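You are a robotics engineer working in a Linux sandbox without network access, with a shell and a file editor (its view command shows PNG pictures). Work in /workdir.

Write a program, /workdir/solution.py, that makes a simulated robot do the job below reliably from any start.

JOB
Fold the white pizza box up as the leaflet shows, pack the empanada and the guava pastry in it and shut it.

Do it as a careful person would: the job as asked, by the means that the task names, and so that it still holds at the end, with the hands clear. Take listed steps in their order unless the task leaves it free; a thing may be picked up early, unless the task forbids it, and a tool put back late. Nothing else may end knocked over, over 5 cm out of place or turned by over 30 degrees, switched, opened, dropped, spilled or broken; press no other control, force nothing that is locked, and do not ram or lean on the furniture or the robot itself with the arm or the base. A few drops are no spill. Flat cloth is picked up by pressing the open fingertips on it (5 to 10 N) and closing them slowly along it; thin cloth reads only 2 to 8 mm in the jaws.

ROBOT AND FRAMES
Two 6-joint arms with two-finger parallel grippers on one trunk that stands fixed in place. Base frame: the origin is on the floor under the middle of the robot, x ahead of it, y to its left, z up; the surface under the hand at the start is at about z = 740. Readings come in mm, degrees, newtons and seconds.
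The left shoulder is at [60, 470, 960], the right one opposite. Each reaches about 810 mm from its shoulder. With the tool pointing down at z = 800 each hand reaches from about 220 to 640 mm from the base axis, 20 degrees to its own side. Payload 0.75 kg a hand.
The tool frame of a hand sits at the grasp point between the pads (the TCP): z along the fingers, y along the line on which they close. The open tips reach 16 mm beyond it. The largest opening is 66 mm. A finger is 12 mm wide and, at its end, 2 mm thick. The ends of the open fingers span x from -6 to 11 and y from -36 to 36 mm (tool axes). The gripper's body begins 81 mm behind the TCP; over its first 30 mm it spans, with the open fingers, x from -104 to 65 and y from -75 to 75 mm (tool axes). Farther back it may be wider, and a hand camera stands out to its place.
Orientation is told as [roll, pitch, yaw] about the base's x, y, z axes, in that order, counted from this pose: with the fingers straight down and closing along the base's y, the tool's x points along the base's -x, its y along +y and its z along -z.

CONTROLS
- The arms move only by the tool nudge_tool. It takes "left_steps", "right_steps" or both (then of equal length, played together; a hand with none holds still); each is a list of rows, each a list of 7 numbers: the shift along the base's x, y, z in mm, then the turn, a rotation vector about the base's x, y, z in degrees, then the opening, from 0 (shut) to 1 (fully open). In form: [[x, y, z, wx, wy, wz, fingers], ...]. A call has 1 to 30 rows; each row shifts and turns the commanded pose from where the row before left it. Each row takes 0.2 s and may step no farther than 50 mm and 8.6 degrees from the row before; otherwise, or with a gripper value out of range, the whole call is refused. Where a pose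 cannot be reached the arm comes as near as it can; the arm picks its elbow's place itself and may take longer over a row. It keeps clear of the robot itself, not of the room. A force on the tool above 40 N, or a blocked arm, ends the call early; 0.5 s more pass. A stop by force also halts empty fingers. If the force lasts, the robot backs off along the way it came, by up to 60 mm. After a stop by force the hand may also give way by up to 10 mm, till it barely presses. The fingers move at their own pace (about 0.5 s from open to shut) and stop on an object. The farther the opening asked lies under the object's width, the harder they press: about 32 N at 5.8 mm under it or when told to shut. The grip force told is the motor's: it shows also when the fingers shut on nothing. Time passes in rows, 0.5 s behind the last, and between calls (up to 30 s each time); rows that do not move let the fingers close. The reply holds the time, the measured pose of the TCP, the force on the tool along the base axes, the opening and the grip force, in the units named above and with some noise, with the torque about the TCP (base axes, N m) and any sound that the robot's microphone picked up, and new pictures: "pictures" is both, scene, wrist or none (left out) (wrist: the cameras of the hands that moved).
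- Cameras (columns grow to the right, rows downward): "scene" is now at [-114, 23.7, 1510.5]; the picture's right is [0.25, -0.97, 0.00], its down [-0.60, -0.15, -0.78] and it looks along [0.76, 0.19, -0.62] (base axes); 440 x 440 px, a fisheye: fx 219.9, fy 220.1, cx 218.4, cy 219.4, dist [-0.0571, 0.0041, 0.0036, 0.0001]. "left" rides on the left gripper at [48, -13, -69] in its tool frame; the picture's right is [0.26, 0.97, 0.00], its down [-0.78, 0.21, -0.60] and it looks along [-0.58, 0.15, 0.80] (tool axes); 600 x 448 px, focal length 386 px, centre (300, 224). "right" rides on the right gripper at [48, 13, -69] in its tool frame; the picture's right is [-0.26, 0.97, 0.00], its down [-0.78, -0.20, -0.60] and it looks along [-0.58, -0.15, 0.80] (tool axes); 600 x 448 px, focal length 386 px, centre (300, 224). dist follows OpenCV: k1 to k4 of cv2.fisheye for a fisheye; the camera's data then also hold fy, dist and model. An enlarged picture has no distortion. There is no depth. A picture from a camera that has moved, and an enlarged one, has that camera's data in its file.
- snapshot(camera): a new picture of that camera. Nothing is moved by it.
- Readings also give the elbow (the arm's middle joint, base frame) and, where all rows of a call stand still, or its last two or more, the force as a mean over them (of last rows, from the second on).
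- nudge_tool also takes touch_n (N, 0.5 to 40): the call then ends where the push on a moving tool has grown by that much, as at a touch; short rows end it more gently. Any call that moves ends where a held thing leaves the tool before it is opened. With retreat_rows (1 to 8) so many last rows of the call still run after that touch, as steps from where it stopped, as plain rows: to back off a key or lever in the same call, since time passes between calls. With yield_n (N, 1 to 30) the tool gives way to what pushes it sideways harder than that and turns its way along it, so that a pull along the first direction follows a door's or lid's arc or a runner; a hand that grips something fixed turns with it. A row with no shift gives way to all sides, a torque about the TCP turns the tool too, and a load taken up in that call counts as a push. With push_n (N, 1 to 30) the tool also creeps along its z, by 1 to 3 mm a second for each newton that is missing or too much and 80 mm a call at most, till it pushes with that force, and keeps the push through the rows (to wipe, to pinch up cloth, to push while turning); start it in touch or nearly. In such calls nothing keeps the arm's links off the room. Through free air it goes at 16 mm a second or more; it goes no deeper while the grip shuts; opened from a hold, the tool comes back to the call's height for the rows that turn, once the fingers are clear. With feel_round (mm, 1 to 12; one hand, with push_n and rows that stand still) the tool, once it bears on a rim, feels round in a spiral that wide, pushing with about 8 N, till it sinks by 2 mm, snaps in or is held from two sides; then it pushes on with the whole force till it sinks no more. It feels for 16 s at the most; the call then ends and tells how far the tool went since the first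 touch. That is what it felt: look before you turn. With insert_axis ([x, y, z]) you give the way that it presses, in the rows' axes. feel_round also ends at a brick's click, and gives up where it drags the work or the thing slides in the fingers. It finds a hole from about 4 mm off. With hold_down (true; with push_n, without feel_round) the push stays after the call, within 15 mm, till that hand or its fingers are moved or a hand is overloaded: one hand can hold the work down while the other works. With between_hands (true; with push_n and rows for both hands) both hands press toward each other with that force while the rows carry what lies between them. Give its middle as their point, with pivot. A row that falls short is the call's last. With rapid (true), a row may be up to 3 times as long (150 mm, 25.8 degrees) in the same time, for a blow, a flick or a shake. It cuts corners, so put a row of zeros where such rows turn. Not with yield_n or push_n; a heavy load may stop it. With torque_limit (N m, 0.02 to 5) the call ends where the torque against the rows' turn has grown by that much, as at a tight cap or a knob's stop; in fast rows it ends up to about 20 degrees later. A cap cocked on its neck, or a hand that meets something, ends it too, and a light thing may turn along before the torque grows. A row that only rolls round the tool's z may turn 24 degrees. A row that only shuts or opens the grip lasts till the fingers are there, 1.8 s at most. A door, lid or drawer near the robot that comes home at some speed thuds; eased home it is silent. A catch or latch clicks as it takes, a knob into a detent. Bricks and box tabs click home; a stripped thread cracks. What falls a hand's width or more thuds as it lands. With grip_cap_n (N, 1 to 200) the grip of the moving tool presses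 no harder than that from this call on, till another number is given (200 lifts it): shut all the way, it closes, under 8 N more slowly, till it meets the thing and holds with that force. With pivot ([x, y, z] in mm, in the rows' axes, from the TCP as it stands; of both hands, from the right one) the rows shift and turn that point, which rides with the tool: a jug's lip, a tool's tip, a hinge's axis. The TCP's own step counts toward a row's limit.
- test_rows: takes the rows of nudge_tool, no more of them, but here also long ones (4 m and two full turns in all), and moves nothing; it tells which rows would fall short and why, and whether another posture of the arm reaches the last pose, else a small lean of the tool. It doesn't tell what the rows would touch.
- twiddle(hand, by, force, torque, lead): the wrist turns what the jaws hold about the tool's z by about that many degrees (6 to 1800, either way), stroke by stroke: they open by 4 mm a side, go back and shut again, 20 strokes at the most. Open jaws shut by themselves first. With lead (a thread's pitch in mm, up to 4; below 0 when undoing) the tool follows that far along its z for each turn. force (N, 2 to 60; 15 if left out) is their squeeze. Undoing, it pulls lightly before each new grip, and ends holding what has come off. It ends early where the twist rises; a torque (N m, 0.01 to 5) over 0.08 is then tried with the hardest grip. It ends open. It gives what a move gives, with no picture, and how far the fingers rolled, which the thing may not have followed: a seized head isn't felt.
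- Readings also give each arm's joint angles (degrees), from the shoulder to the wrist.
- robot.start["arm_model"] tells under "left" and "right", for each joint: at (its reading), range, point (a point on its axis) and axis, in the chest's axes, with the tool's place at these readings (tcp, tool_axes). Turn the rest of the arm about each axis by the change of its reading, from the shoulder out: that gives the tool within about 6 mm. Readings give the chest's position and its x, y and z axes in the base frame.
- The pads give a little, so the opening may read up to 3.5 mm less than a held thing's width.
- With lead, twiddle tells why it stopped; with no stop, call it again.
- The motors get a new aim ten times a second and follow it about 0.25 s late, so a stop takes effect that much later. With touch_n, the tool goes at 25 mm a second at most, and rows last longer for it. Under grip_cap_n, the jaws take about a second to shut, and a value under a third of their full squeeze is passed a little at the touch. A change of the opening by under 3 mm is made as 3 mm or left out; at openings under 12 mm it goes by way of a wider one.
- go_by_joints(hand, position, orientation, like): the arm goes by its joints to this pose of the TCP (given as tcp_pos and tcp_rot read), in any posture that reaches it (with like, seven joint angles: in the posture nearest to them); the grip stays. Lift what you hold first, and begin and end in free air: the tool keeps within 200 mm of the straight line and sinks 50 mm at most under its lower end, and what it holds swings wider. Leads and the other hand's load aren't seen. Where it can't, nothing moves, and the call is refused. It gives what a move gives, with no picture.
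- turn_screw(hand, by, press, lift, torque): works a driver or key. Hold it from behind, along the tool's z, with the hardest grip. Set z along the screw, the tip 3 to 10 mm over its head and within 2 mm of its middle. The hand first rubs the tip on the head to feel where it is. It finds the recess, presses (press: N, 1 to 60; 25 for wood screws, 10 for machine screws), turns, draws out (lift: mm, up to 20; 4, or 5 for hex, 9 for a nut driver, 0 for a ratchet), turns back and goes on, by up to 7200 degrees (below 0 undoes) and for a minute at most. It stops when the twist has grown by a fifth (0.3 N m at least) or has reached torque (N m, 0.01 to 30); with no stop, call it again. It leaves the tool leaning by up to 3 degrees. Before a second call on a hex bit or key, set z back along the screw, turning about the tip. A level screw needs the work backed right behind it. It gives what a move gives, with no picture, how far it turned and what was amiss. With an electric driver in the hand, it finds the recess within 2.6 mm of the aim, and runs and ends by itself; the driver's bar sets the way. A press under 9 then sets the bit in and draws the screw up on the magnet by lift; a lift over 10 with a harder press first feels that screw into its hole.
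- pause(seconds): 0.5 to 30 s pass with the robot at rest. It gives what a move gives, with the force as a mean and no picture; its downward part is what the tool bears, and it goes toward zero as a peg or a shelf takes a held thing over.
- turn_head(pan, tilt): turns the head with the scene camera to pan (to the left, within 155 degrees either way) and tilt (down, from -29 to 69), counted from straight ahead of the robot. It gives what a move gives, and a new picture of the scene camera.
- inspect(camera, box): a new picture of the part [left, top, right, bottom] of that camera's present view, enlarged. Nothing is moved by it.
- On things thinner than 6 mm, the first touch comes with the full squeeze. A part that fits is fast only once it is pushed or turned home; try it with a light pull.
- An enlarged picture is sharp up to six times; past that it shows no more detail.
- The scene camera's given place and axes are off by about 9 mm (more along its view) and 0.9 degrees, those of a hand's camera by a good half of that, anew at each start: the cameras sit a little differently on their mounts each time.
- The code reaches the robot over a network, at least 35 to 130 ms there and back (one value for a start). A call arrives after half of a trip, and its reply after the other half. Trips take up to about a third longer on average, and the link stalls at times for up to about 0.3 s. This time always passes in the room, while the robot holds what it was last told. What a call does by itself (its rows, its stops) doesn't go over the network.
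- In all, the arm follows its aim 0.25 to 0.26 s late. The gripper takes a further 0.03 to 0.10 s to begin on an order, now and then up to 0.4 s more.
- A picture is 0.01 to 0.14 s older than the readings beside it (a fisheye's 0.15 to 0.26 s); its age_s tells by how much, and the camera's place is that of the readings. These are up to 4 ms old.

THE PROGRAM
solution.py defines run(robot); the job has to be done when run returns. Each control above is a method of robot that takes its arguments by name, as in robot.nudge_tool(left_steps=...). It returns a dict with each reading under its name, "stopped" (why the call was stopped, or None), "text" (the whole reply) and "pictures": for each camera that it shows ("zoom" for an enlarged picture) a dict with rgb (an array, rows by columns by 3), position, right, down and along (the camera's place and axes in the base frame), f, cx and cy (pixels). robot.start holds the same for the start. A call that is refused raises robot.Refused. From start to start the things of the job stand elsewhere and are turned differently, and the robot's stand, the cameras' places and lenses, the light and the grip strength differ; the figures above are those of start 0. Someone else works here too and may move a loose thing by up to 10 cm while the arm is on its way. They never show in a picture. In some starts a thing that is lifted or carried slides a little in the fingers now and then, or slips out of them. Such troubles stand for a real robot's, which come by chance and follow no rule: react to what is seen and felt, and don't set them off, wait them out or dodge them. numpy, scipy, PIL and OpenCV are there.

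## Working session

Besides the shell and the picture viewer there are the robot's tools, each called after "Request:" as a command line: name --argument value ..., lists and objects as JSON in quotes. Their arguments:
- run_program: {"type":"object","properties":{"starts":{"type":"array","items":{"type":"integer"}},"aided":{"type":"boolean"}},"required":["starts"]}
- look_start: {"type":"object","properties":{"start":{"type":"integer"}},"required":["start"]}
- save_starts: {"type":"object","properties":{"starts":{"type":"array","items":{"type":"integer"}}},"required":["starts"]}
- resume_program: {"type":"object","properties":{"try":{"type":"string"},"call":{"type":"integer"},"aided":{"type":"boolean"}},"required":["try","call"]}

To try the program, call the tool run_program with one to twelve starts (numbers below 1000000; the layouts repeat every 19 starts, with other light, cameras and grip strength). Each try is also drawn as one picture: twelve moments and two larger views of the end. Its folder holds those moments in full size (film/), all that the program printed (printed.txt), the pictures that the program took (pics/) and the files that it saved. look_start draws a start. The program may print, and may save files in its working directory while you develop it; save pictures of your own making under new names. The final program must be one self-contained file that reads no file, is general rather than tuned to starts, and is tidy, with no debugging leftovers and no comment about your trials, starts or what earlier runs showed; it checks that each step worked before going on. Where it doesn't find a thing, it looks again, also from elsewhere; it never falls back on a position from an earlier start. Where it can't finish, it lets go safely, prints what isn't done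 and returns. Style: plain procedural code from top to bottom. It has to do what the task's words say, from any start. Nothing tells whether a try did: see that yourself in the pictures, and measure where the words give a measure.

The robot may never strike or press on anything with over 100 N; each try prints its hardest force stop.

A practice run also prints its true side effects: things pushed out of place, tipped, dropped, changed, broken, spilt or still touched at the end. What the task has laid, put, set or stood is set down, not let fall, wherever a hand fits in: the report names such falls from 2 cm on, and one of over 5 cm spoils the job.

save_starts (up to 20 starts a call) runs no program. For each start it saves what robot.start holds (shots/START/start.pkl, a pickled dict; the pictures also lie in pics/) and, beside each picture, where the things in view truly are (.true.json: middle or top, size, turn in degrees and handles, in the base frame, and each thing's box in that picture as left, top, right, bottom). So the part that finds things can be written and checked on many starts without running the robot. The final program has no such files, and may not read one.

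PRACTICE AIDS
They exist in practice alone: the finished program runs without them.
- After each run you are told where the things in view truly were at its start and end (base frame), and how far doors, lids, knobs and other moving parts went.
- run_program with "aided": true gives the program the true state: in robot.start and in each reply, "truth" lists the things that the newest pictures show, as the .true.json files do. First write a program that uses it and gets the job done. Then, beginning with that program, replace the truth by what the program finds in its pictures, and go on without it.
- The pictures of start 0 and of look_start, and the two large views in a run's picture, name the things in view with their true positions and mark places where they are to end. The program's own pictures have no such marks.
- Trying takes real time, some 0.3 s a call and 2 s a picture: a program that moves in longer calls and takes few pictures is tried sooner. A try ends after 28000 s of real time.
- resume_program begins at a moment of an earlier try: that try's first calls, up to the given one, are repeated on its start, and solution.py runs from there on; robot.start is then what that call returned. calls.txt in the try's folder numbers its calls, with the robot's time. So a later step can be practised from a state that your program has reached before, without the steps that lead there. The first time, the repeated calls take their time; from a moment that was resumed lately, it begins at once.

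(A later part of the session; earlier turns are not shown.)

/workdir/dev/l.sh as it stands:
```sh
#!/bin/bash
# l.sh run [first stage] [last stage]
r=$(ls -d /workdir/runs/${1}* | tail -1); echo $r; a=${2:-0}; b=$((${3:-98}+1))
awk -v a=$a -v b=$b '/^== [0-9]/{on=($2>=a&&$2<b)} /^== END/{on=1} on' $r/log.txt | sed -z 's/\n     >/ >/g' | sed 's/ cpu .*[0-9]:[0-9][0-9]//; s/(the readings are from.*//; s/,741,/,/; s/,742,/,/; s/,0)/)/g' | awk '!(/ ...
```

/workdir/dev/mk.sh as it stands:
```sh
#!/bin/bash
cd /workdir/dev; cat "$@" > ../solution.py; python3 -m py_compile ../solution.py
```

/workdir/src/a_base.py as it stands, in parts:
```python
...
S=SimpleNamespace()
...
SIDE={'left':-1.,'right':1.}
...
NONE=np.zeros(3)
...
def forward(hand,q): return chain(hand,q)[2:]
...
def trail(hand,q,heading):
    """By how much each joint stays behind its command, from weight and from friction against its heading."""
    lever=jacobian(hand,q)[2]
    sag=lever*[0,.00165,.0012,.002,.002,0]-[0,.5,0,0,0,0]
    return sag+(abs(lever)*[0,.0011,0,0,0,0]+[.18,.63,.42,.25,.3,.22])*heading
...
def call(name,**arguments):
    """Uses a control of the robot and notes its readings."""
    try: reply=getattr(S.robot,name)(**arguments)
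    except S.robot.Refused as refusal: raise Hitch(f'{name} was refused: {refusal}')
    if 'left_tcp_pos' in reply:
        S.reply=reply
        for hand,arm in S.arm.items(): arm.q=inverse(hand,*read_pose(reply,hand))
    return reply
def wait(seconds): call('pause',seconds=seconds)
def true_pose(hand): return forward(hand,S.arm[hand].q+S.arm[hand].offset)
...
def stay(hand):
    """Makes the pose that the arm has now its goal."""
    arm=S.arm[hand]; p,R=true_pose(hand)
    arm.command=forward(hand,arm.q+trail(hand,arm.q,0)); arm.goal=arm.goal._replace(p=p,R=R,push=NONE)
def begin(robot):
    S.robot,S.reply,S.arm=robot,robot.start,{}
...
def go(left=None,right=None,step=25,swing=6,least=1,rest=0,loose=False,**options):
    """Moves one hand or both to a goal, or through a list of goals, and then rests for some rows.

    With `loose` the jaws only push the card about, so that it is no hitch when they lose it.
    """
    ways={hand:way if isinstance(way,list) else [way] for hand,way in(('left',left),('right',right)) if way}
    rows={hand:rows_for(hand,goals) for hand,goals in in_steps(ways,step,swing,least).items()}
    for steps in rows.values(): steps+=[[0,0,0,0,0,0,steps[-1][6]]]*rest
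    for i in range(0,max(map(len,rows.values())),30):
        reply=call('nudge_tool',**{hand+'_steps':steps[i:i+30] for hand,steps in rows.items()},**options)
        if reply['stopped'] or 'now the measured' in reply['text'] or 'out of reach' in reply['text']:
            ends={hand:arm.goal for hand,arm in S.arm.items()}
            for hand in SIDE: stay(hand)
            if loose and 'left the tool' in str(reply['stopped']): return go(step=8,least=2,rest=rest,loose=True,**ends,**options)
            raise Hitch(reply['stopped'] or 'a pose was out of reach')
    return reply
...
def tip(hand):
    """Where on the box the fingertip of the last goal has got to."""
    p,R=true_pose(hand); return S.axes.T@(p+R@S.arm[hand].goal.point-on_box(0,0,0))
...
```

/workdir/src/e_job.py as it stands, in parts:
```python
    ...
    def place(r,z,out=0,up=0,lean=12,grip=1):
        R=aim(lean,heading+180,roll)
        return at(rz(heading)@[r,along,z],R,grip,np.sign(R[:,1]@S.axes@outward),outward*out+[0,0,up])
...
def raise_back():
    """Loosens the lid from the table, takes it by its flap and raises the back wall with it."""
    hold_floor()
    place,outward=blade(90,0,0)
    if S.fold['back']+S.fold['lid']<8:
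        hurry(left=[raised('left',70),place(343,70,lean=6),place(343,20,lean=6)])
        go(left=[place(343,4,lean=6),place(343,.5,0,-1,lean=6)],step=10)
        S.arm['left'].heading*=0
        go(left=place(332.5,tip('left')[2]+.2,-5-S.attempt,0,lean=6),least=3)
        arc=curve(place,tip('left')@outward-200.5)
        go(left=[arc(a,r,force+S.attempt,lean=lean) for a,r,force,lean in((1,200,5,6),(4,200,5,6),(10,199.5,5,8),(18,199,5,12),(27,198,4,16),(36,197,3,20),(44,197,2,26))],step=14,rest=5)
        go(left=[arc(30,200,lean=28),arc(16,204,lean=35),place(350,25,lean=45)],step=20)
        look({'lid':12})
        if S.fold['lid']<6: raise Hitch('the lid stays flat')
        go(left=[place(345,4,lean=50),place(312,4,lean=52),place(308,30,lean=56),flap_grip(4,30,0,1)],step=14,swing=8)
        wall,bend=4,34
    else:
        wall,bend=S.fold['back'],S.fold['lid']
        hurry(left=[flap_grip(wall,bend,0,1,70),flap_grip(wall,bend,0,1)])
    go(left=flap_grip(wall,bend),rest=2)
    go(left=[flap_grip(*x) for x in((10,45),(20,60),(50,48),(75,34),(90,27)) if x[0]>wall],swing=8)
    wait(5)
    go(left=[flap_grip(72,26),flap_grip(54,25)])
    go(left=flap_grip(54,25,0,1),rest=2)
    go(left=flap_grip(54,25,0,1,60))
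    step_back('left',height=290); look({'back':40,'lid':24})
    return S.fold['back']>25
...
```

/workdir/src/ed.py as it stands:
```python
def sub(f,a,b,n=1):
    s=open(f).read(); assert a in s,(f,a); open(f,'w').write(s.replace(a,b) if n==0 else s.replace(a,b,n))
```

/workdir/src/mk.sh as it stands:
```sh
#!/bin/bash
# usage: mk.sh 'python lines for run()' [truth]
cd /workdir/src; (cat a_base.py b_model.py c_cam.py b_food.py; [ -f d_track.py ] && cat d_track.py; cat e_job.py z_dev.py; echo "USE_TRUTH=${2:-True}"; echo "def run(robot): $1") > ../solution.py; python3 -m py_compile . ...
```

Request:
resume_program --try "074_start7" --call 173 --aided true

```text
start 7: the program ran to its end; ended at 429 s after 31 calls; force stops 0; side effects: none; picture: runs/076_start7/film.png
truly, at the start (base frame, mm): white pizza box middle [339.0, 181.0, 741.0], turned -19.0 degrees; empanada middle [492.0, -68.0, 755.0], turned 139.0 degrees; white pizza box inside top [339.0, 183.0, 743.0], turned -19.0 degrees; guava pastry middle [418.0, -136.0, 755.0], turned 129.0 degrees; white pizza box right back ear middle [474.0, 251.0, 741.0], turned to 0.0 degrees (shut 90.0, open 0.0); white pizza box back wall middle [375.0, 286.0, 741.0], turned to -0.0 degrees (shut 90.0, open 0.0); white pizza box right lid wing middle [501.0, 357.0, 741.0], turned to 0.0 degrees (shut 90.0, open 0.0); white pizza box lid middle [409.0, 386.0, 741.0], turned to 0.0 degrees (shut 90.0, open 0.0); white pizza box right side middle [439.0, 147.0, 741.0], turned to 0.0 degrees (shut 90.0, open 0.0); pizza box leaflet middle [710.0, 271.0, 873.0], turned -90.0 degrees; white pizza box left back ear middle [275.0, 320.0, 741.0], turned to 0.0 degrees (shut 90.0, open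 0.0); white pizza box left lid wing middle [320.0, 420.0, 741.0], turned to 0.0 degrees (shut 90.0, open 0.0); white pizza box lid flap middle [442.0, 481.0, 741.0], turned to 0.0 degrees (shut 90.0, open 0.0); white pizza box left side middle [239.0, 216.0, 741.0], turned to 0.0 degrees (shut 90.0, open 0.0); white pizza box right front ear middle [402.0, 41.0, 741.0], turned to -0.0 degrees (shut 90.0, open 0.0); white pizza box front wall middle [303.0, 77.0, 741.0], turned to -0.0 degrees (shut 90.0, open 0.0)
truly, at the end (base frame, mm): white pizza box middle [329.0, 60.0, 741.0], turned -7.0 degrees; empanada middle [492.0, -68.0, 755.0], turned 138.0 degrees; white pizza box inside top [330.0, 62.0, 743.0], turned -7.0 degrees; guava pastry middle [418.0, -136.0, 755.0], turned 128.0 degrees; white pizza box lid middle [356.0, 275.0, 742.0], turned to -0.0 degrees (shut 90.0, open 0.0); white pizza box left lid wing middle [262.0, 290.0, 742.0], turned to 0.2 degrees (shut 90.0, open 0.0); white pizza box lid flap middle [369.0, 375.0, 741.0], turned to 0.0 degrees (shut 90.0, open 0.0); white pizza box left back ear middle [286.0, 151.0, 766.0], turned to 87.1 degrees (shut 90.0, open 0.0); white pizza box right back ear middle [394.0, 135.0, 766.0], turned to 91.5 degrees (shut 90.0, open 0.0); white pizza box right lid wing middle [452.0, 266.0, 742.0], turned to 0.4 degrees (shut 90.0, open 0.0); white pizza box back wall middle [343.0, 170.0, 742.0], turned to 0.0 degrees (shut 90.0, open 0.0); small baking sheet middle [455.0, -102.0, 744.0], turned 132.0 degrees; white pizza box wall top middle [319.0, -23.0, 790.0], turned to 79.2 degrees (shut 90.0, open 0.0); white pizza box front wall middle [318.0, -26.0, 766.0], turned to 89.5 degrees (shut 90.0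, open 0.0); white pizza box left side middle [248.0, 70.0, 766.0], turned to 89.6 degrees (shut 90.0, open 0.0); white pizza box inner wall middle [319.0, -19.0, 767.0], turned to 99.8 degrees (shut 90.0, open 0.0)
truly, parts that move: white pizza box right back ear turns from 90 (shut) to 0 (open) degrees: 0 at the start, 0 to 155.1 on the way, 91.5 at the end; white pizza box back wall turns from 90 (shut) to 0 (open) degrees: -0 at the start, -0 to 0.1 on the way, 0 at the end; white pizza box right lid wing turns from 90 (shut) to 0 (open) degrees: 0 at the start, 0 to 0.4 on the way, 0.4 at the end; white pizza box lid turns from 90 (shut) to 0 (open) degrees: 0 at the start, -0.1 to 0 on the way, -0 at the end; white pizza box right side turns from 90 (shut) to 0 (open) degrees: 0 at the start, 0 to 88.8 on the way, 88.7 at the end; white pizza box left back ear turns from 90 (shut) to 0 (open) degrees: 0 at the start, 0 to 147.7 on the way, 87.1 at the end; white pizza box left lid wing turns from 90 (shut) to 0 (open) degrees: 0 at the start, 0 to 0.2 on the way, 0.2 at the end; white pizza box lid flap turns from 90 (shut) to 0 (open) degrees: 0 at the start, 0 to 0 on the way, 0 at the end
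```

```bash
cd /workdir; dev/l.sh 076 9 17 | cut -c1-150 | grep -E '^==|>|text|HITCH|FAIL|CRASH|PRINT|^emp|^pas|\{'
```

```text
== 9 crease the far back ear call 173 t 362.30
179 crease_back_:6 l 53,66,45 e -1,1,0 F -8,6,3 w0/21 > RBE=154 box=(339,84,-7)
181 crease_back_:8 l 60,107,95 e 1,-2,0 F 1,-1,-6 w0/20 > RBE=92
== 10 crease the near back ear call 183 t 386.60
185 crease_back_:6 l -51,64,45 e 2,-1,-0 F -1,3,5 w0/21 > LBE=147
187 crease_back_:8 l -58,107,95 e 0,-2,0 F -1,-0,-6 w0/20 > LBE=87
== 11 raise the back wall call 189 t 403.00
HITCH raise the back wall raise_back:11 the lid stays flat
201 let_go:7 r -11,-61,11 e -11,-22,-48 F 5,12,-6 w12/0 > box=(329,60,-7)
FAILED raise the back wall
```

```bash
cd /workdir; dev/l.sh 076 11 17 | cut -c1-150; grep let_go runs/076*/log.txt | cut -c1-100; for r in $(grep -l 'LID=' runs/0[56]*/log.txt | head -8); do echo $r; sed -z 's/\n     >/ >/g' $r | grep -m3 -B3 'LID=' | cut -c1-130 | head -7; done | head -50
```

```text
/workdir/runs/076_start7
== 11 raise the back wall call 189 t 403.00
190 raise_back:5 l -2,342,22 e -2,-1,2 F 2,1,5 w66/0
191 raise_back:6 l -1,343,1 e -1,0,0 F -2,-0,5 w66/0
192 raise_back:8 l 0,334,2 e 0,2,1 F -1,6,-4 w66/0
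193 raise_back:10 l -0,273,140 e -0,-2,2 F 1,-1,-6 w66/0
194 raise_back:11 l -0,350,26 e -0,0,1 F -6,-4,2 w66/0
HITCH raise the back wall raise_back:11 the lid stays flat
201 let_go:7 r -11,-61,11 e -11,-22,-48 F 5,12,-6 w12/0 > box=(329,60,-7)
FAILED raise the back wall
196 let_go:6 l -1,350,23 e 0,-1,-2 F -6,-3,4 w66/0
197 let_go:7 l -1,385,66 e -0,-1,-5 F -1,-1,-7 w66/0
200 let_go:6 r -0,-18,3 e 0,0,0 F -6,-15,28 w10/0
201 let_go:7 r -11,-61,11 e -11,-22,-48 F 5,12,-6 w12/0
202 let_go:8 r 34,-477,109 e -8,-20,-45 F 10,5,-3 w12/0
runs/056_start9/log.txt
96 pre r at -2.0,-15.2,2.7 err -2.0,-1.2,-0.2 F -4,-7,27 w0/26 r551  > box=(335,113,741,1,0)
97 land l at 0.3,343.0,0.5 err 0.3,-0.0,0.0 F 2,2,13 w66/0 r267 
98 push l at -0.5,338.0,1.1 err -0.5,5.5,0.3 F -5,15,3 w66/0 r268 
99 lift l at -0.2,300.9,125.0 err -0.2,-2.8,1.0 F 0,-2,-7 w66/0 r290  > LID=2.7
runs/057_start9/log.txt
96 pre r at -2.0,-15.2,2.7 err -2.0,-1.2,-0.2 F -4,-7,27 w0/26 r551  > box=(335,113,741,1,0)
97 land l at 0.3,343.0,0.5 err 0.3,-0.0,0.0 F 2,2,13 w66/0 r267 
98 push l at -0.5,338.0,1.1 err -0.5,5.5,0.3 F -5,15,3 w66/0 r268 
99 lift l at -0.2,294.6,116.4 err -0.2,-1.4,0.6 F 0,1,-7 w66/0 r288  > BW=10 LID=26 FLAP=3.0
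100 lift l at -0.2,-28.2,187.4 err -0.2,1.0,-2.5 F -6,10,-1 w23/0 r500  > BW=0.0 LID=17 FLAP=1.2 box=(336,114,741,1,0)
102 back l at 0.6,227.0,182.6 err 0.6,-0.3,2.0 F 9,-3,1 w60/0 r334 
104 pre l at 125.5,337.5,62.8 err -2.2,0.3,-2.4 F -11,-5,4 w66/0 r505 
runs/058_start9/log.txt
96 pre r at -1.4,-15.4,2.8 err -1.4,-1.4,-0.1 F -4,-7,27 w0/26 r551  > box=(336,113,741,1,0)
97 land l at -0.9,343.2,0.6 err -0.9,0.2,0.1 F 1,2,9 w66/0 r267 
98 push l at 0.3,337.9,1.5 err 0.3,5.4,0.6 F -5,16,2 w66/0 r268 
99 lift l at 0.9,240.1,141.1 err 0.9,2.6,-0.2 F 2,4,5 w66/0 r281  > BW=1.5 LID=29 FLAP=76
100 grip l at 0.2,237.9,141.6 err 0.2,0.5,0.3 F -1,0,0 w0/25 r282  > BW=0.0 LID=6.4 FLAP=40
runs/059_start9/log.txt
96 pre r at -2.0,-15.2,2.7 err -2.0,-1.2,-0.2 F -4,-7,27 w0/26 r551  > box=(335,113,741,1,0)
97 land l at 0.3,343.0,0.5 err 0.3,-0.0,0.0 F 2,2,13 w66/0 r267 
98 push l at -0.5,338.0,1.1 err -0.5,5.5,0.3 F -5,15,3 w66/0 r268 
99 lift l at -0.1,295.2,117.3 err -0.1,-1.6,1.0 F 1,0,-7 w66/0 r289  > BW=9.9 LID=26 FLAP=2.9
100 out l at -0.4,344.9,3.7 err -0.4,-0.1,-0.3 F -5,-4,4 w66/0 r299  > BW=0.0 LID=4.5 FLAP=1.3 box=(336,113,741,1,0)
101 under l at -2.6,279.9,101.5 err -2.6,0.1,-1.7 F 7,2,-7 w66/0 r281  > BW=7.1 LID=16 box=(336,114,741,1,0)
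runs/060_start9/log.txt
105 pre l at -0.6,343.4,20.2 err -0.6,0.4,0.2 F 3,-1,4 w66/0 r267  > box=(336,114,741,1,0)
106 land l at 0.1,343.5,0.6 err 0.1,0.5,0.1 F -3,1,11 w66/0 r268 
107 push l at -0.4,338.5,1.2 err -0.4,6.0,0.4 F -8,17,2 w66/0 r268 
108 lift l at 0.8,281.6,140.8 err 0.8,1.9,3.4 F -2,3,-4 w66/0 r295  > LID=44 FLAP=3.3
109 out l at -0.6,345.0,4.9 err -0.6,-0.0,0.9 F -5,-2,4 w66/0 r298  > LID=12 FLAP=1.1
110 under l at -1.6,279.2,102.6 err -1.6,-0.6,-0.6 F 6,2,-7 w66/0 r282  > BW=2.6 LID=22
runs/061_start9/log.txt
TRUE [331.8 117.4   1.4] 5
146 pre l at -0.6,258.9,51.5 err -0.6,1.0,0.7 F 4,2,3 w0/26 r282 
146 pre r at 1.2,-94.9,59.2 err 1.2,0.1,2.2 F -3,-3,1 w20/0 r442  > LID=20 box=(335,111,741,1,0)
147 horn r at -1.8,-75.4,37.9 err -1.8,-2.4,-8.1 F -3,-1,9 w21/4 r458  > box=(335,110,743,1,1)
148 shut l at 0.2,21.8,157.9 err 0.2,0.5,0.5 F -6,6,3 w0/26 r312  > BW=74 LID=48 box=(335,109,749,1,5)
150 shut l at 4.4,-6.5,155.8 err 4.4,-2.0,18.0 F -9,17,20 w0/26 r338  > LS=88 BW=77 LID=53 LW=78 box=(339,107,756,0,10)
runs/062_start9/log.txt
118 pre l at 150.1,214.2,212.6 err -1.8,1.2,-0.9 F -15,1,-2 w66/0 r562 
119 in l at 100.6,180.6,145.4 err -0.9,0.7,-1.2 F 14,-2,-4 w66/0 r506 
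120 grip l at 100.5,179.5,145.3 err -1.0,-0.4,-1.4 F 9,-3,0 w2/33 r506 
121 twist l at 56.2,175.6,150.6 err 1.0,3.8,-0.0 F 10,-6,-4 w2/33 r277  > BW=47 LID=12 FLAP=-42 RW=150
123 back l at 76.3,159.8,157.3 err 0.5,1.4,-0.0 F -8,6,-2 w2/33 r433  > BW=44 LID=19 FLAP=-22 RW=93 box=(336,115,741,1,0)
runs/063_start9/log.txt
127 pre l at -140.7,231.9,215.7 err 0.3,0.0,5.5 F 4,-6,3 w66/0 r161 
128 in l at -99.8,189.7,143.4 err 1.7,-0.1,2.2 F -1,1,6 w66/0 r130 
129 grip l at -100.8,189.2,142.5 err 0.7,-0.6,1.4 F -0,1,0 w2/33 r129  > LID=21 LW=0.9
```

```bash
cd /workdir/src; cat > /tmp/e6.py <<'EOF'
from ed import sub
sub('a_base.py',"""    arm=S.arm[hand]; p,R=true_pose(hand)
    arm.command=forward(hand,arm.q+trail(hand,arm.q,0)); arm.goal=arm.goal._replace(p=p,R=R,push=NONE)
""","""    arm=S.arm[hand]; p,R=true_pose(hand)
    arm.goal=arm.goal._replace(p=p,R=R,push=NONE)
""")
sub('a_base.py',"            for hand in SIDE: stay(hand)\n","""            for hand,arm in S.arm.items():
                stay(hand); arm.command=forward(hand,arm.q+trail(hand,arm.q,0))
""")
sub('e_job.py',"place(343,.5,0,-1,lean=6)]","place(343,.5,0,-3,lean=6)]")
sub('e_job.py',"tip('left')[2]+.2,-5-S.attempt,0","tip('left')[2]-.5-S.attempt,-5-S.attempt,0")
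EOF
PYTHONPATH=. python3 /tmp/e6.py; ./mk.sh "dev_run(robot,None,17,tries=2)"; grep -c . ../runs/076_start7/calls.txt; sed -n '186,190p' ../runs/076_start7/calls.txt
```

```text
204
186 399.1 s pause
187 400.9 s nudge_tool
188 403.0 s nudge_tool
189 403.1 s inspect
190 405.2 s nudge_tool
```

Request:
resume_program --try "076_start7" --call 189 --aided true

```text
start 7: the program ran to its end; ended at 458 s after 31 calls; force stops 0; side effects: none; picture: runs/077_start7/film.png
truly, at the start (base frame, mm): white pizza box middle [339.0, 181.0, 741.0], turned -19.0 degrees; empanada middle [492.0, -68.0, 755.0], turned 139.0 degrees; white pizza box inside top [339.0, 183.0, 743.0], turned -19.0 degrees; guava pastry middle [418.0, -136.0, 755.0], turned 129.0 degrees; white pizza box right back ear middle [474.0, 251.0, 741.0], turned to 0.0 degrees (shut 90.0, open 0.0); white pizza box back wall middle [375.0, 286.0, 741.0], turned to -0.0 degrees (shut 90.0, open 0.0); white pizza box right lid wing middle [501.0, 357.0, 741.0], turned to 0.0 degrees (shut 90.0, open 0.0); white pizza box lid middle [409.0, 386.0, 741.0], turned to 0.0 degrees (shut 90.0, open 0.0); white pizza box right side middle [439.0, 147.0, 741.0], turned to 0.0 degrees (shut 90.0, open 0.0); pizza box leaflet middle [710.0, 271.0, 873.0], turned -90.0 degrees; white pizza box left back ear middle [275.0, 320.0, 741.0], turned to 0.0 degrees (shut 90.0, open 0.0); white pizza box left lid wing middle [320.0, 420.0, 741.0], turned to 0.0 degrees (shut 90.0, open 0.0); white pizza box lid flap middle [442.0, 481.0, 741.0], turned to 0.0 degrees (shut 90.0, open 0.0); white pizza box left side middle [239.0, 216.0, 741.0], turned to 0.0 degrees (shut 90.0, open 0.0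); white pizza box right front ear middle [402.0, 41.0, 741.0], turned to -0.0 degrees (shut 90.0, open 0.0); white pizza box front wall middle [303.0, 77.0, 741.0], turned to -0.0 degrees (shut 90.0, open 0.0)
truly, at the end (base frame, mm): white pizza box middle [340.0, 85.0, 741.0], turned -7.0 degrees; empanada middle [492.0, -68.0, 755.0], turned 138.0 degrees; white pizza box inside top [340.0, 86.0, 743.0], turned -7.0 degrees; guava pastry middle [418.0, -136.0, 755.0], turned 128.0 degrees; white pizza box lid middle [365.0, 299.0, 750.0], turned to 5.4 degrees (shut 90.0, open 0.0); white pizza box left lid wing middle [271.0, 313.0, 751.0], turned to 0.2 degrees (shut 90.0, open 0.0); white pizza box lid flap middle [377.0, 399.0, 761.0], turned to 1.3 degrees (shut 90.0, open 0.0); white pizza box left back ear middle [296.0, 175.0, 766.0], turned to 87.2 degrees (shut 90.0, open 0.0); white pizza box right back ear middle [404.0, 160.0, 766.0], turned to 91.6 degrees (shut 90.0, open 0.0); white pizza box back wall middle [353.0, 195.0, 742.0], turned to 0.5 degrees (shut 90.0, open 0.0); white pizza box right lid wing middle [461.0, 291.0, 751.0], turned to 0.3 degrees (shut 90.0, open 0.0); small baking sheet middle [455.0, -102.0, 744.0], turned 132.0 degrees; white pizza box left side middle [259.0, 94.0, 766.0], turned to 89.6 degrees (shut 90.0, open 0.0); white pizza box right side middle [421.0, 75.0, 766.0], turned to 88.7 degrees (shut 90.0, open 0.0); white pizza box wall top middle [330.0, 2.0, 790.0], turned to 79.3 degrees (shut 90.0, open 0.0); white pizza box front wall middle [330.0, -2.0, 766.0], turned to 89.5 degrees (shut 90.0, open 0.0)
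truly, parts that move: white pizza box right back ear turns from 90 (shut) to 0 (open) degrees: 0 at the start, 0 to 155.1 on the way, 91.6 at the end; white pizza box back wall turns from 90 (shut) to 0 (open) degrees: -0 at the start, -0 to 17.5 on the way, 0.5 at the end; white pizza box right lid wing turns from 90 (shut) to 0 (open) degrees: 0 at the start, 0 to 0.4 on the way, 0.3 at the end; white pizza box lid turns from 90 (shut) to 0 (open) degrees: 0 at the start, -0.4 to 24.6 on the way, 5.4 at the end; white pizza box right side turns from 90 (shut) to 0 (open) degrees: 0 at the start, 0 to 88.8 on the way, 88.7 at the end; white pizza box left back ear turns from 90 (shut) to 0 (open) degrees: 0 at the start, 0 to 87.3 on the way, 87.2 at the end; white pizza box left lid wing turns from 90 (shut) to 0 (open) degrees: 0 at the start, 0 to 0.2 on the way, 0.2 at the end; white pizza box lid flap turns from 90 (shut) to 0 (open) degrees: 0 at the start, 0 to 3 on the way, 1.3 at the end
```

```bash
cd /workdir; dev/l.sh 077 9 17 | cut -c1-150 | grep -E '^==|>|text|HITCH|FAIL|CRASH|PRINT|^emp|^pas|\{|RETRY|raise_back:[5-9]'
```

```text
== 11 raise the back wall call 189 t 403.10
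190 raise_back:5 l -3,343,22 e -3,-0,2 F 2,1,4 w66/0
191 raise_back:6 l -2,343,-0 e -2,0,-1 F -3,-0,4 w66/0
192 raise_back:8 l 1,334,1 e 1,2,1 F -6,8,6 w66/0
HITCH raise the back wall raise_back:11 the lid stays flat
RETRY raise the back wall
207 raise_back:5 l -1,344,20 e -1,1,0 F 1,1,3 w66/0
208 raise_back:6 l -1,343,0 e -1,-0,-0 F -1,1,10 w66/0
209 raise_back:8 l 0,335,-0 e 0,2,1 F -10,10,14 w66/0
210 raise_back:10 l 0,274,139 e 0,-2,1 F 3,-1,-7 w66/0 > BW=18 LID=25 FLAP=3
211 raise_back:11 l -2,351,26 e -2,1,1 F -6,-3,3 w66/0 > BW=0 LID=5 FLAP=1
HITCH raise the back wall raise_back:11 the lid stays flat
FAILED raise the back wall
```

```bash
cd /workdir/src; cat > /tmp/e7.py <<'EOF'
from ed import sub
sub('e_job.py',"place(332.5,tip('left')[2]-.5-S.attempt,","place(329.5,tip('left')[2]-.5-S.attempt,")
sub('e_job.py',"if S.fold['lid']<6: raise","if S.fold['back']+S.fold['lid']<2.5: raise")
EOF
PYTHONPATH=. python3 /tmp/e7.py; ./mk.sh "dev_run(robot,None,17,tries=2)"
```

```text
(no output)
```

Request:
resume_program --try "076_start7" --call 189 --aided true

```text
start 7: the program ran to its end; ended at 526 s after 65 calls; force stops 0; side effects: none; picture: runs/078_start7/film.png
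truly, at the start (base frame, mm): white pizza box middle [339.0, 181.0, 741.0], turned -19.0 degrees; empanada middle [492.0, -68.0, 755.0], turned 139.0 degrees; white pizza box inside top [339.0, 183.0, 743.0], turned -19.0 degrees; guava pastry middle [418.0, -136.0, 755.0], turned 129.0 degrees; white pizza box right back ear middle [474.0, 251.0, 741.0], turned to 0.0 degrees (shut 90.0, open 0.0); white pizza box back wall middle [375.0, 286.0, 741.0], turned to -0.0 degrees (shut 90.0, open 0.0); white pizza box right lid wing middle [501.0, 357.0, 741.0], turned to 0.0 degrees (shut 90.0, open 0.0); white pizza box lid middle [409.0, 386.0, 741.0], turned to 0.0 degrees (shut 90.0, open 0.0); white pizza box right side middle [439.0, 147.0, 741.0], turned to 0.0 degrees (shut 90.0, open 0.0); pizza box leaflet middle [710.0, 271.0, 873.0], turned -90.0 degrees; white pizza box left back ear middle [275.0, 320.0, 741.0], turned to 0.0 degrees (shut 90.0, open 0.0); white pizza box left lid wing middle [320.0, 420.0, 741.0], turned to 0.0 degrees (shut 90.0, open 0.0); white pizza box lid flap middle [442.0, 481.0, 741.0], turned to 0.0 degrees (shut 90.0, open 0.0); white pizza box left side middle [239.0, 216.0, 741.0], turned to 0.0 degrees (shut 90.0, open 0.0); white pizza box right front ear middle [402.0, 41.0, 741.0], turned to -0.0 degrees (shut 90.0, open 0.0); white pizza box front wall middle [303.0, 77.0, 741.0], turned to -0.0 degrees (shut 90.0, open 0.0)
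truly, at the end (base frame, mm): white pizza box middle [322.0, 40.0, 741.0], turned -8.0 degrees; empanada middle [492.0, -69.0, 755.0], turned 139.0 degrees; white pizza box inside top [322.0, 42.0, 743.0], turned -8.0 degrees; guava pastry middle [418.0, -136.0, 755.0], turned 129.0 degrees; white pizza box lid flap middle [355.0, 293.0, 898.0], turned to -5.5 degrees (shut 90.0, open 0.0); white pizza box right lid wing middle [422.0, 201.0, 841.0], turned to 87.2 degrees (shut 90.0, open 0.0); white pizza box lid middle [346.0, 222.0, 826.0], turned to 14.2 degrees (shut 90.0, open 0.0); white pizza box left lid wing middle [252.0, 237.0, 828.0], turned to 0.2 degrees (shut 90.0, open 0.0); small baking sheet middle [455.0, -102.0, 744.0], turned 133.0 degrees; white pizza box wall top middle [311.0, -42.0, 790.0], turned to 79.3 degrees (shut 90.0, open 0.0); white pizza box front wall middle [310.0, -46.0, 766.0], turned to 89.5 degrees (shut 90.0, open 0.0); white pizza box right back ear middle [387.0, 115.0, 766.0], turned to 91.3 degrees (shut 90.0, open 0.0); white pizza box back wall middle [336.0, 147.0, 754.0], turned to 32.1 degrees (shut 90.0, open 0.0); white pizza box inner wall middle [311.0, -39.0, 767.0], turned to 99.7 degrees (shut 90.0, open 0.0); pizza box leaflet middle [710.0, 271.0, 873.0], turned -90.0 degrees; white pizza box left front ear middle [259.0, -35.0, 766.0], turned to 89.6 degrees (shut 90.0, open 0.0)
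truly, parts that move: white pizza box right back ear turns from 90 (shut) to 0 (open) degrees: 0 at the start, 0 to 91.7 on the way, 91.3 at the end; white pizza box back wall turns from 90 (shut) to 0 (open) degrees: -0 at the start, -0 to 81.2 on the way, 32.1 at the end; white pizza box right lid wing turns from 90 (shut) to 0 (open) degrees: 0 at the start, -0.1 to 147.6 on the way, 87.2 at the end; white pizza box lid turns from 90 (shut) to 0 (open) degrees: 0 at the start, -0.4 to 38 on the way, 14.2 at the end; white pizza box right side turns from 90 (shut) to 0 (open) degrees: 0 at the start, 0 to 88.7 on the way, 88.7 at the end; white pizza box left back ear turns from 90 (shut) to 0 (open) degrees: 0 at the start, 0 to 89 on the way, 86.9 at the end; white pizza box left lid wing turns from 90 (shut) to 0 (open) degrees: 0 at the start, 0 to 0.2 on the way, 0.2 at the end; white pizza box lid flap turns from 90 (shut) to 0 (open) degrees: 0 at the start, -20.4 to 2.9 on the way, -5.5 at the end
```

```bash
cd /workdir; dev/l.sh 078 9 17 | cut -c1-150 | grep -E '^==|>|text|HITCH|FAIL|CRASH|PRINT|^emp|^pas|\{|RETRY|raise_back:[5-9]'
```

```text
== 11 raise the back wall call 189 t 403.10
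190 raise_back:5 l -2,343,22 e -2,-0,2 F 2,0,4 w66/0
191 raise_back:6 l -1,343,0 e -1,0,-0 F -2,-0,4 w66/0
192 raise_back:8 l -1,334,1 e -1,5,1 F -7,11,6 w66/0
HITCH raise the back wall raise_back:11 the lid stays flat
RETRY raise the back wall
207 raise_back:5 l -1,343,20 e -1,-0,0 F 2,0,3 w66/0
208 raise_back:6 l -0,343,-0 e -0,0,-1 F -0,1,7 w66/0
209 raise_back:8 l 1,334,-0 e 1,5,2 F -11,14,11 w66/0
210 raise_back:10 l -1,273,139 e -1,-2,2 F 0,-0,-7 w66/0 > BW=18 LID=25 FLAP=3
211 raise_back:11 l -2,351,26 e -2,1,1 F -7,-4,4 w66/0 > BW=1 LID=6
213 raise_back:14 l -3,281,102 e -3,1,-1 F 6,3,-7 w66/0 > BW=9 LID=14
214 raise_back:19 l -3,274,112 e -3,1,-1 F 6,5,-4 w2/27 > BW=14 LID=21
215 raise_back:20 l -2,7,202 e -2,1,-4 F -11,14,-4 w2/27 > LBE=89 BW=80 LID=38 FLAP=-1 > box=(341,85,-7)
217 raise_back:22 l -1,146,212 e -1,-2,-1 F 9,-6,-2 w2/27 > LBE=87 BW=54 LID=25
218 raise_back:23 l -1,147,214 e -1,-1,1 F 7,-4,0 w66/0 > BW=47 > BW=37
== 12 fold the far wing call 221 t 464.70
224 fold_wing:9 l 100,187,139 e -1,-1,-2 F -1,-0,0 w2/27 > LID=23
225 fold_wing:10 l 59,186,148 e 4,5,3 F 13,-1,0 w4/27 > BW=48 LID=5 FLAP=-20 RW=147
227 fold_wing:12 l 75,167,153 e -1,0,0 F -11,3,-0 w2/27 > BW=37 LID=24 FLAP=-5 RW=93
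228 fold_wing:13 l 75,167,153 e -1,0,0 F -10,3,-1 w17/0 > LID=18 RW=88
== 13 fold the near wing call 231 t 489.60
   text: left hand out of reach, approached as far as the arm can: row 12 (row 12: joint 6 at its end (1 is at the shoulder); short by 9.0 mm and 7.0 
HITCH fold the near wing fold_wing:7 a pose was out of reach
238 let_go:7 r -10,-62,8 e -10,-24,-50 F 5,13,-7 w12/0 > BW=33 LID=15 box=(330,60,-7)
RETRY fold the near wing
   text: left hand out of reach, approached as far as the arm can: row 4 (row 4: joint 6 at its end (1 is at the shoulder); short by 28.0 mm and 8.0 d
HITCH fold the near wing fold_wing:7 a pose was out of reach
251 let_go:7 r -11,-57,14 e -10,-20,-44 F 5,12,-7 w12/0 > box=(322,40,-8)
FAILED fold the near wing
```

```bash
cd /workdir/src; grep -h 'text:' ../runs/07[0-8]*/log.txt | cut -c1-260 | sed 's/[0-9.]\+/N/g' | sort | uniq -c | sort -rn | head -5; sed -n 61,83p dry.py | cut -c1-200
```

```text
      4    text: stopped in row N (right hand): the force on the tool passed its limit at N N (the readings are from after the stop); the commanded pose is now the measured one
      2    text: stopped in row N (right hand): the held thing left the tool; the commanded pose is now the measured one
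      2    text: left hand out of reach, approached as far as the arm can: row N (row N: joint N at its end (N is at the shoulder); short by N mm and N degrees)
      1    text: stopped in row N (left hand): the force on the tool passed its limit at N N (the readings are from after the stop); the commanded pose is now the measured one
      1    text: heard: click, click
    M.JOINT_RANGE[:]=R
    if top>66 and M.in_steps is in_steps: print(f'      {S.tag} {h} q2 command {top:.1f}')
    return out
M.rows_for=rows_for
def call(name,**kw):
    S.n+=1
    if name=='nudge_tool': T[0]+=.6+.2*len(kw.get('left_steps') or kw['right_steps'])
    if name=='pause': T[0]+=kw['seconds']
    for h,a in S.arm.items(): a.q=M.inverse(h,*a.goal[:2])-a.offset
    S.reply=dict(stopped=None,text='click',right_grip_width=52,left_grip_width=2); return S.reply
M.call=call
def setup(start):
    Tr={t['name']:t for c in('scene','right','left') for t in json.load(open(f'/workdir/shots/{start}/pics/000_{c}.true.json'))['things']}
    pl=lambda n:np.array([*Tr[n]['centre'][:2],Tr[n]['yaw']])
    food={'empanada':pl('empanada'),'pastry':pl('guava pastry')}
    M.survey_food=lambda *a:food; M.find_food=lambda c,floor=4:{k:(v,0) for k,v in food.items()} if floor==4 else {}
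    M.true_camera=M.hand_picture=M.head_picture=lambda *a:None
    M.find_blank=lambda:None if hasattr(S,'box') else M.set_box(pl('white pizza box'))
    def cal():
        M.step_back('left','right')
        for lean,toward,roll,distance,v in((5,90,75,330,70),(12,150,35,270,60),(15,20,110,280,90)):
            M.hurry(**{hand:M.view_pose(hand,M.on_box(0,50-s*v,0),M.upright(lean,toward*s,roll*s),distance) for hand,s in M.SIDE.items()})
        M.step_back('left','right'); return True
```

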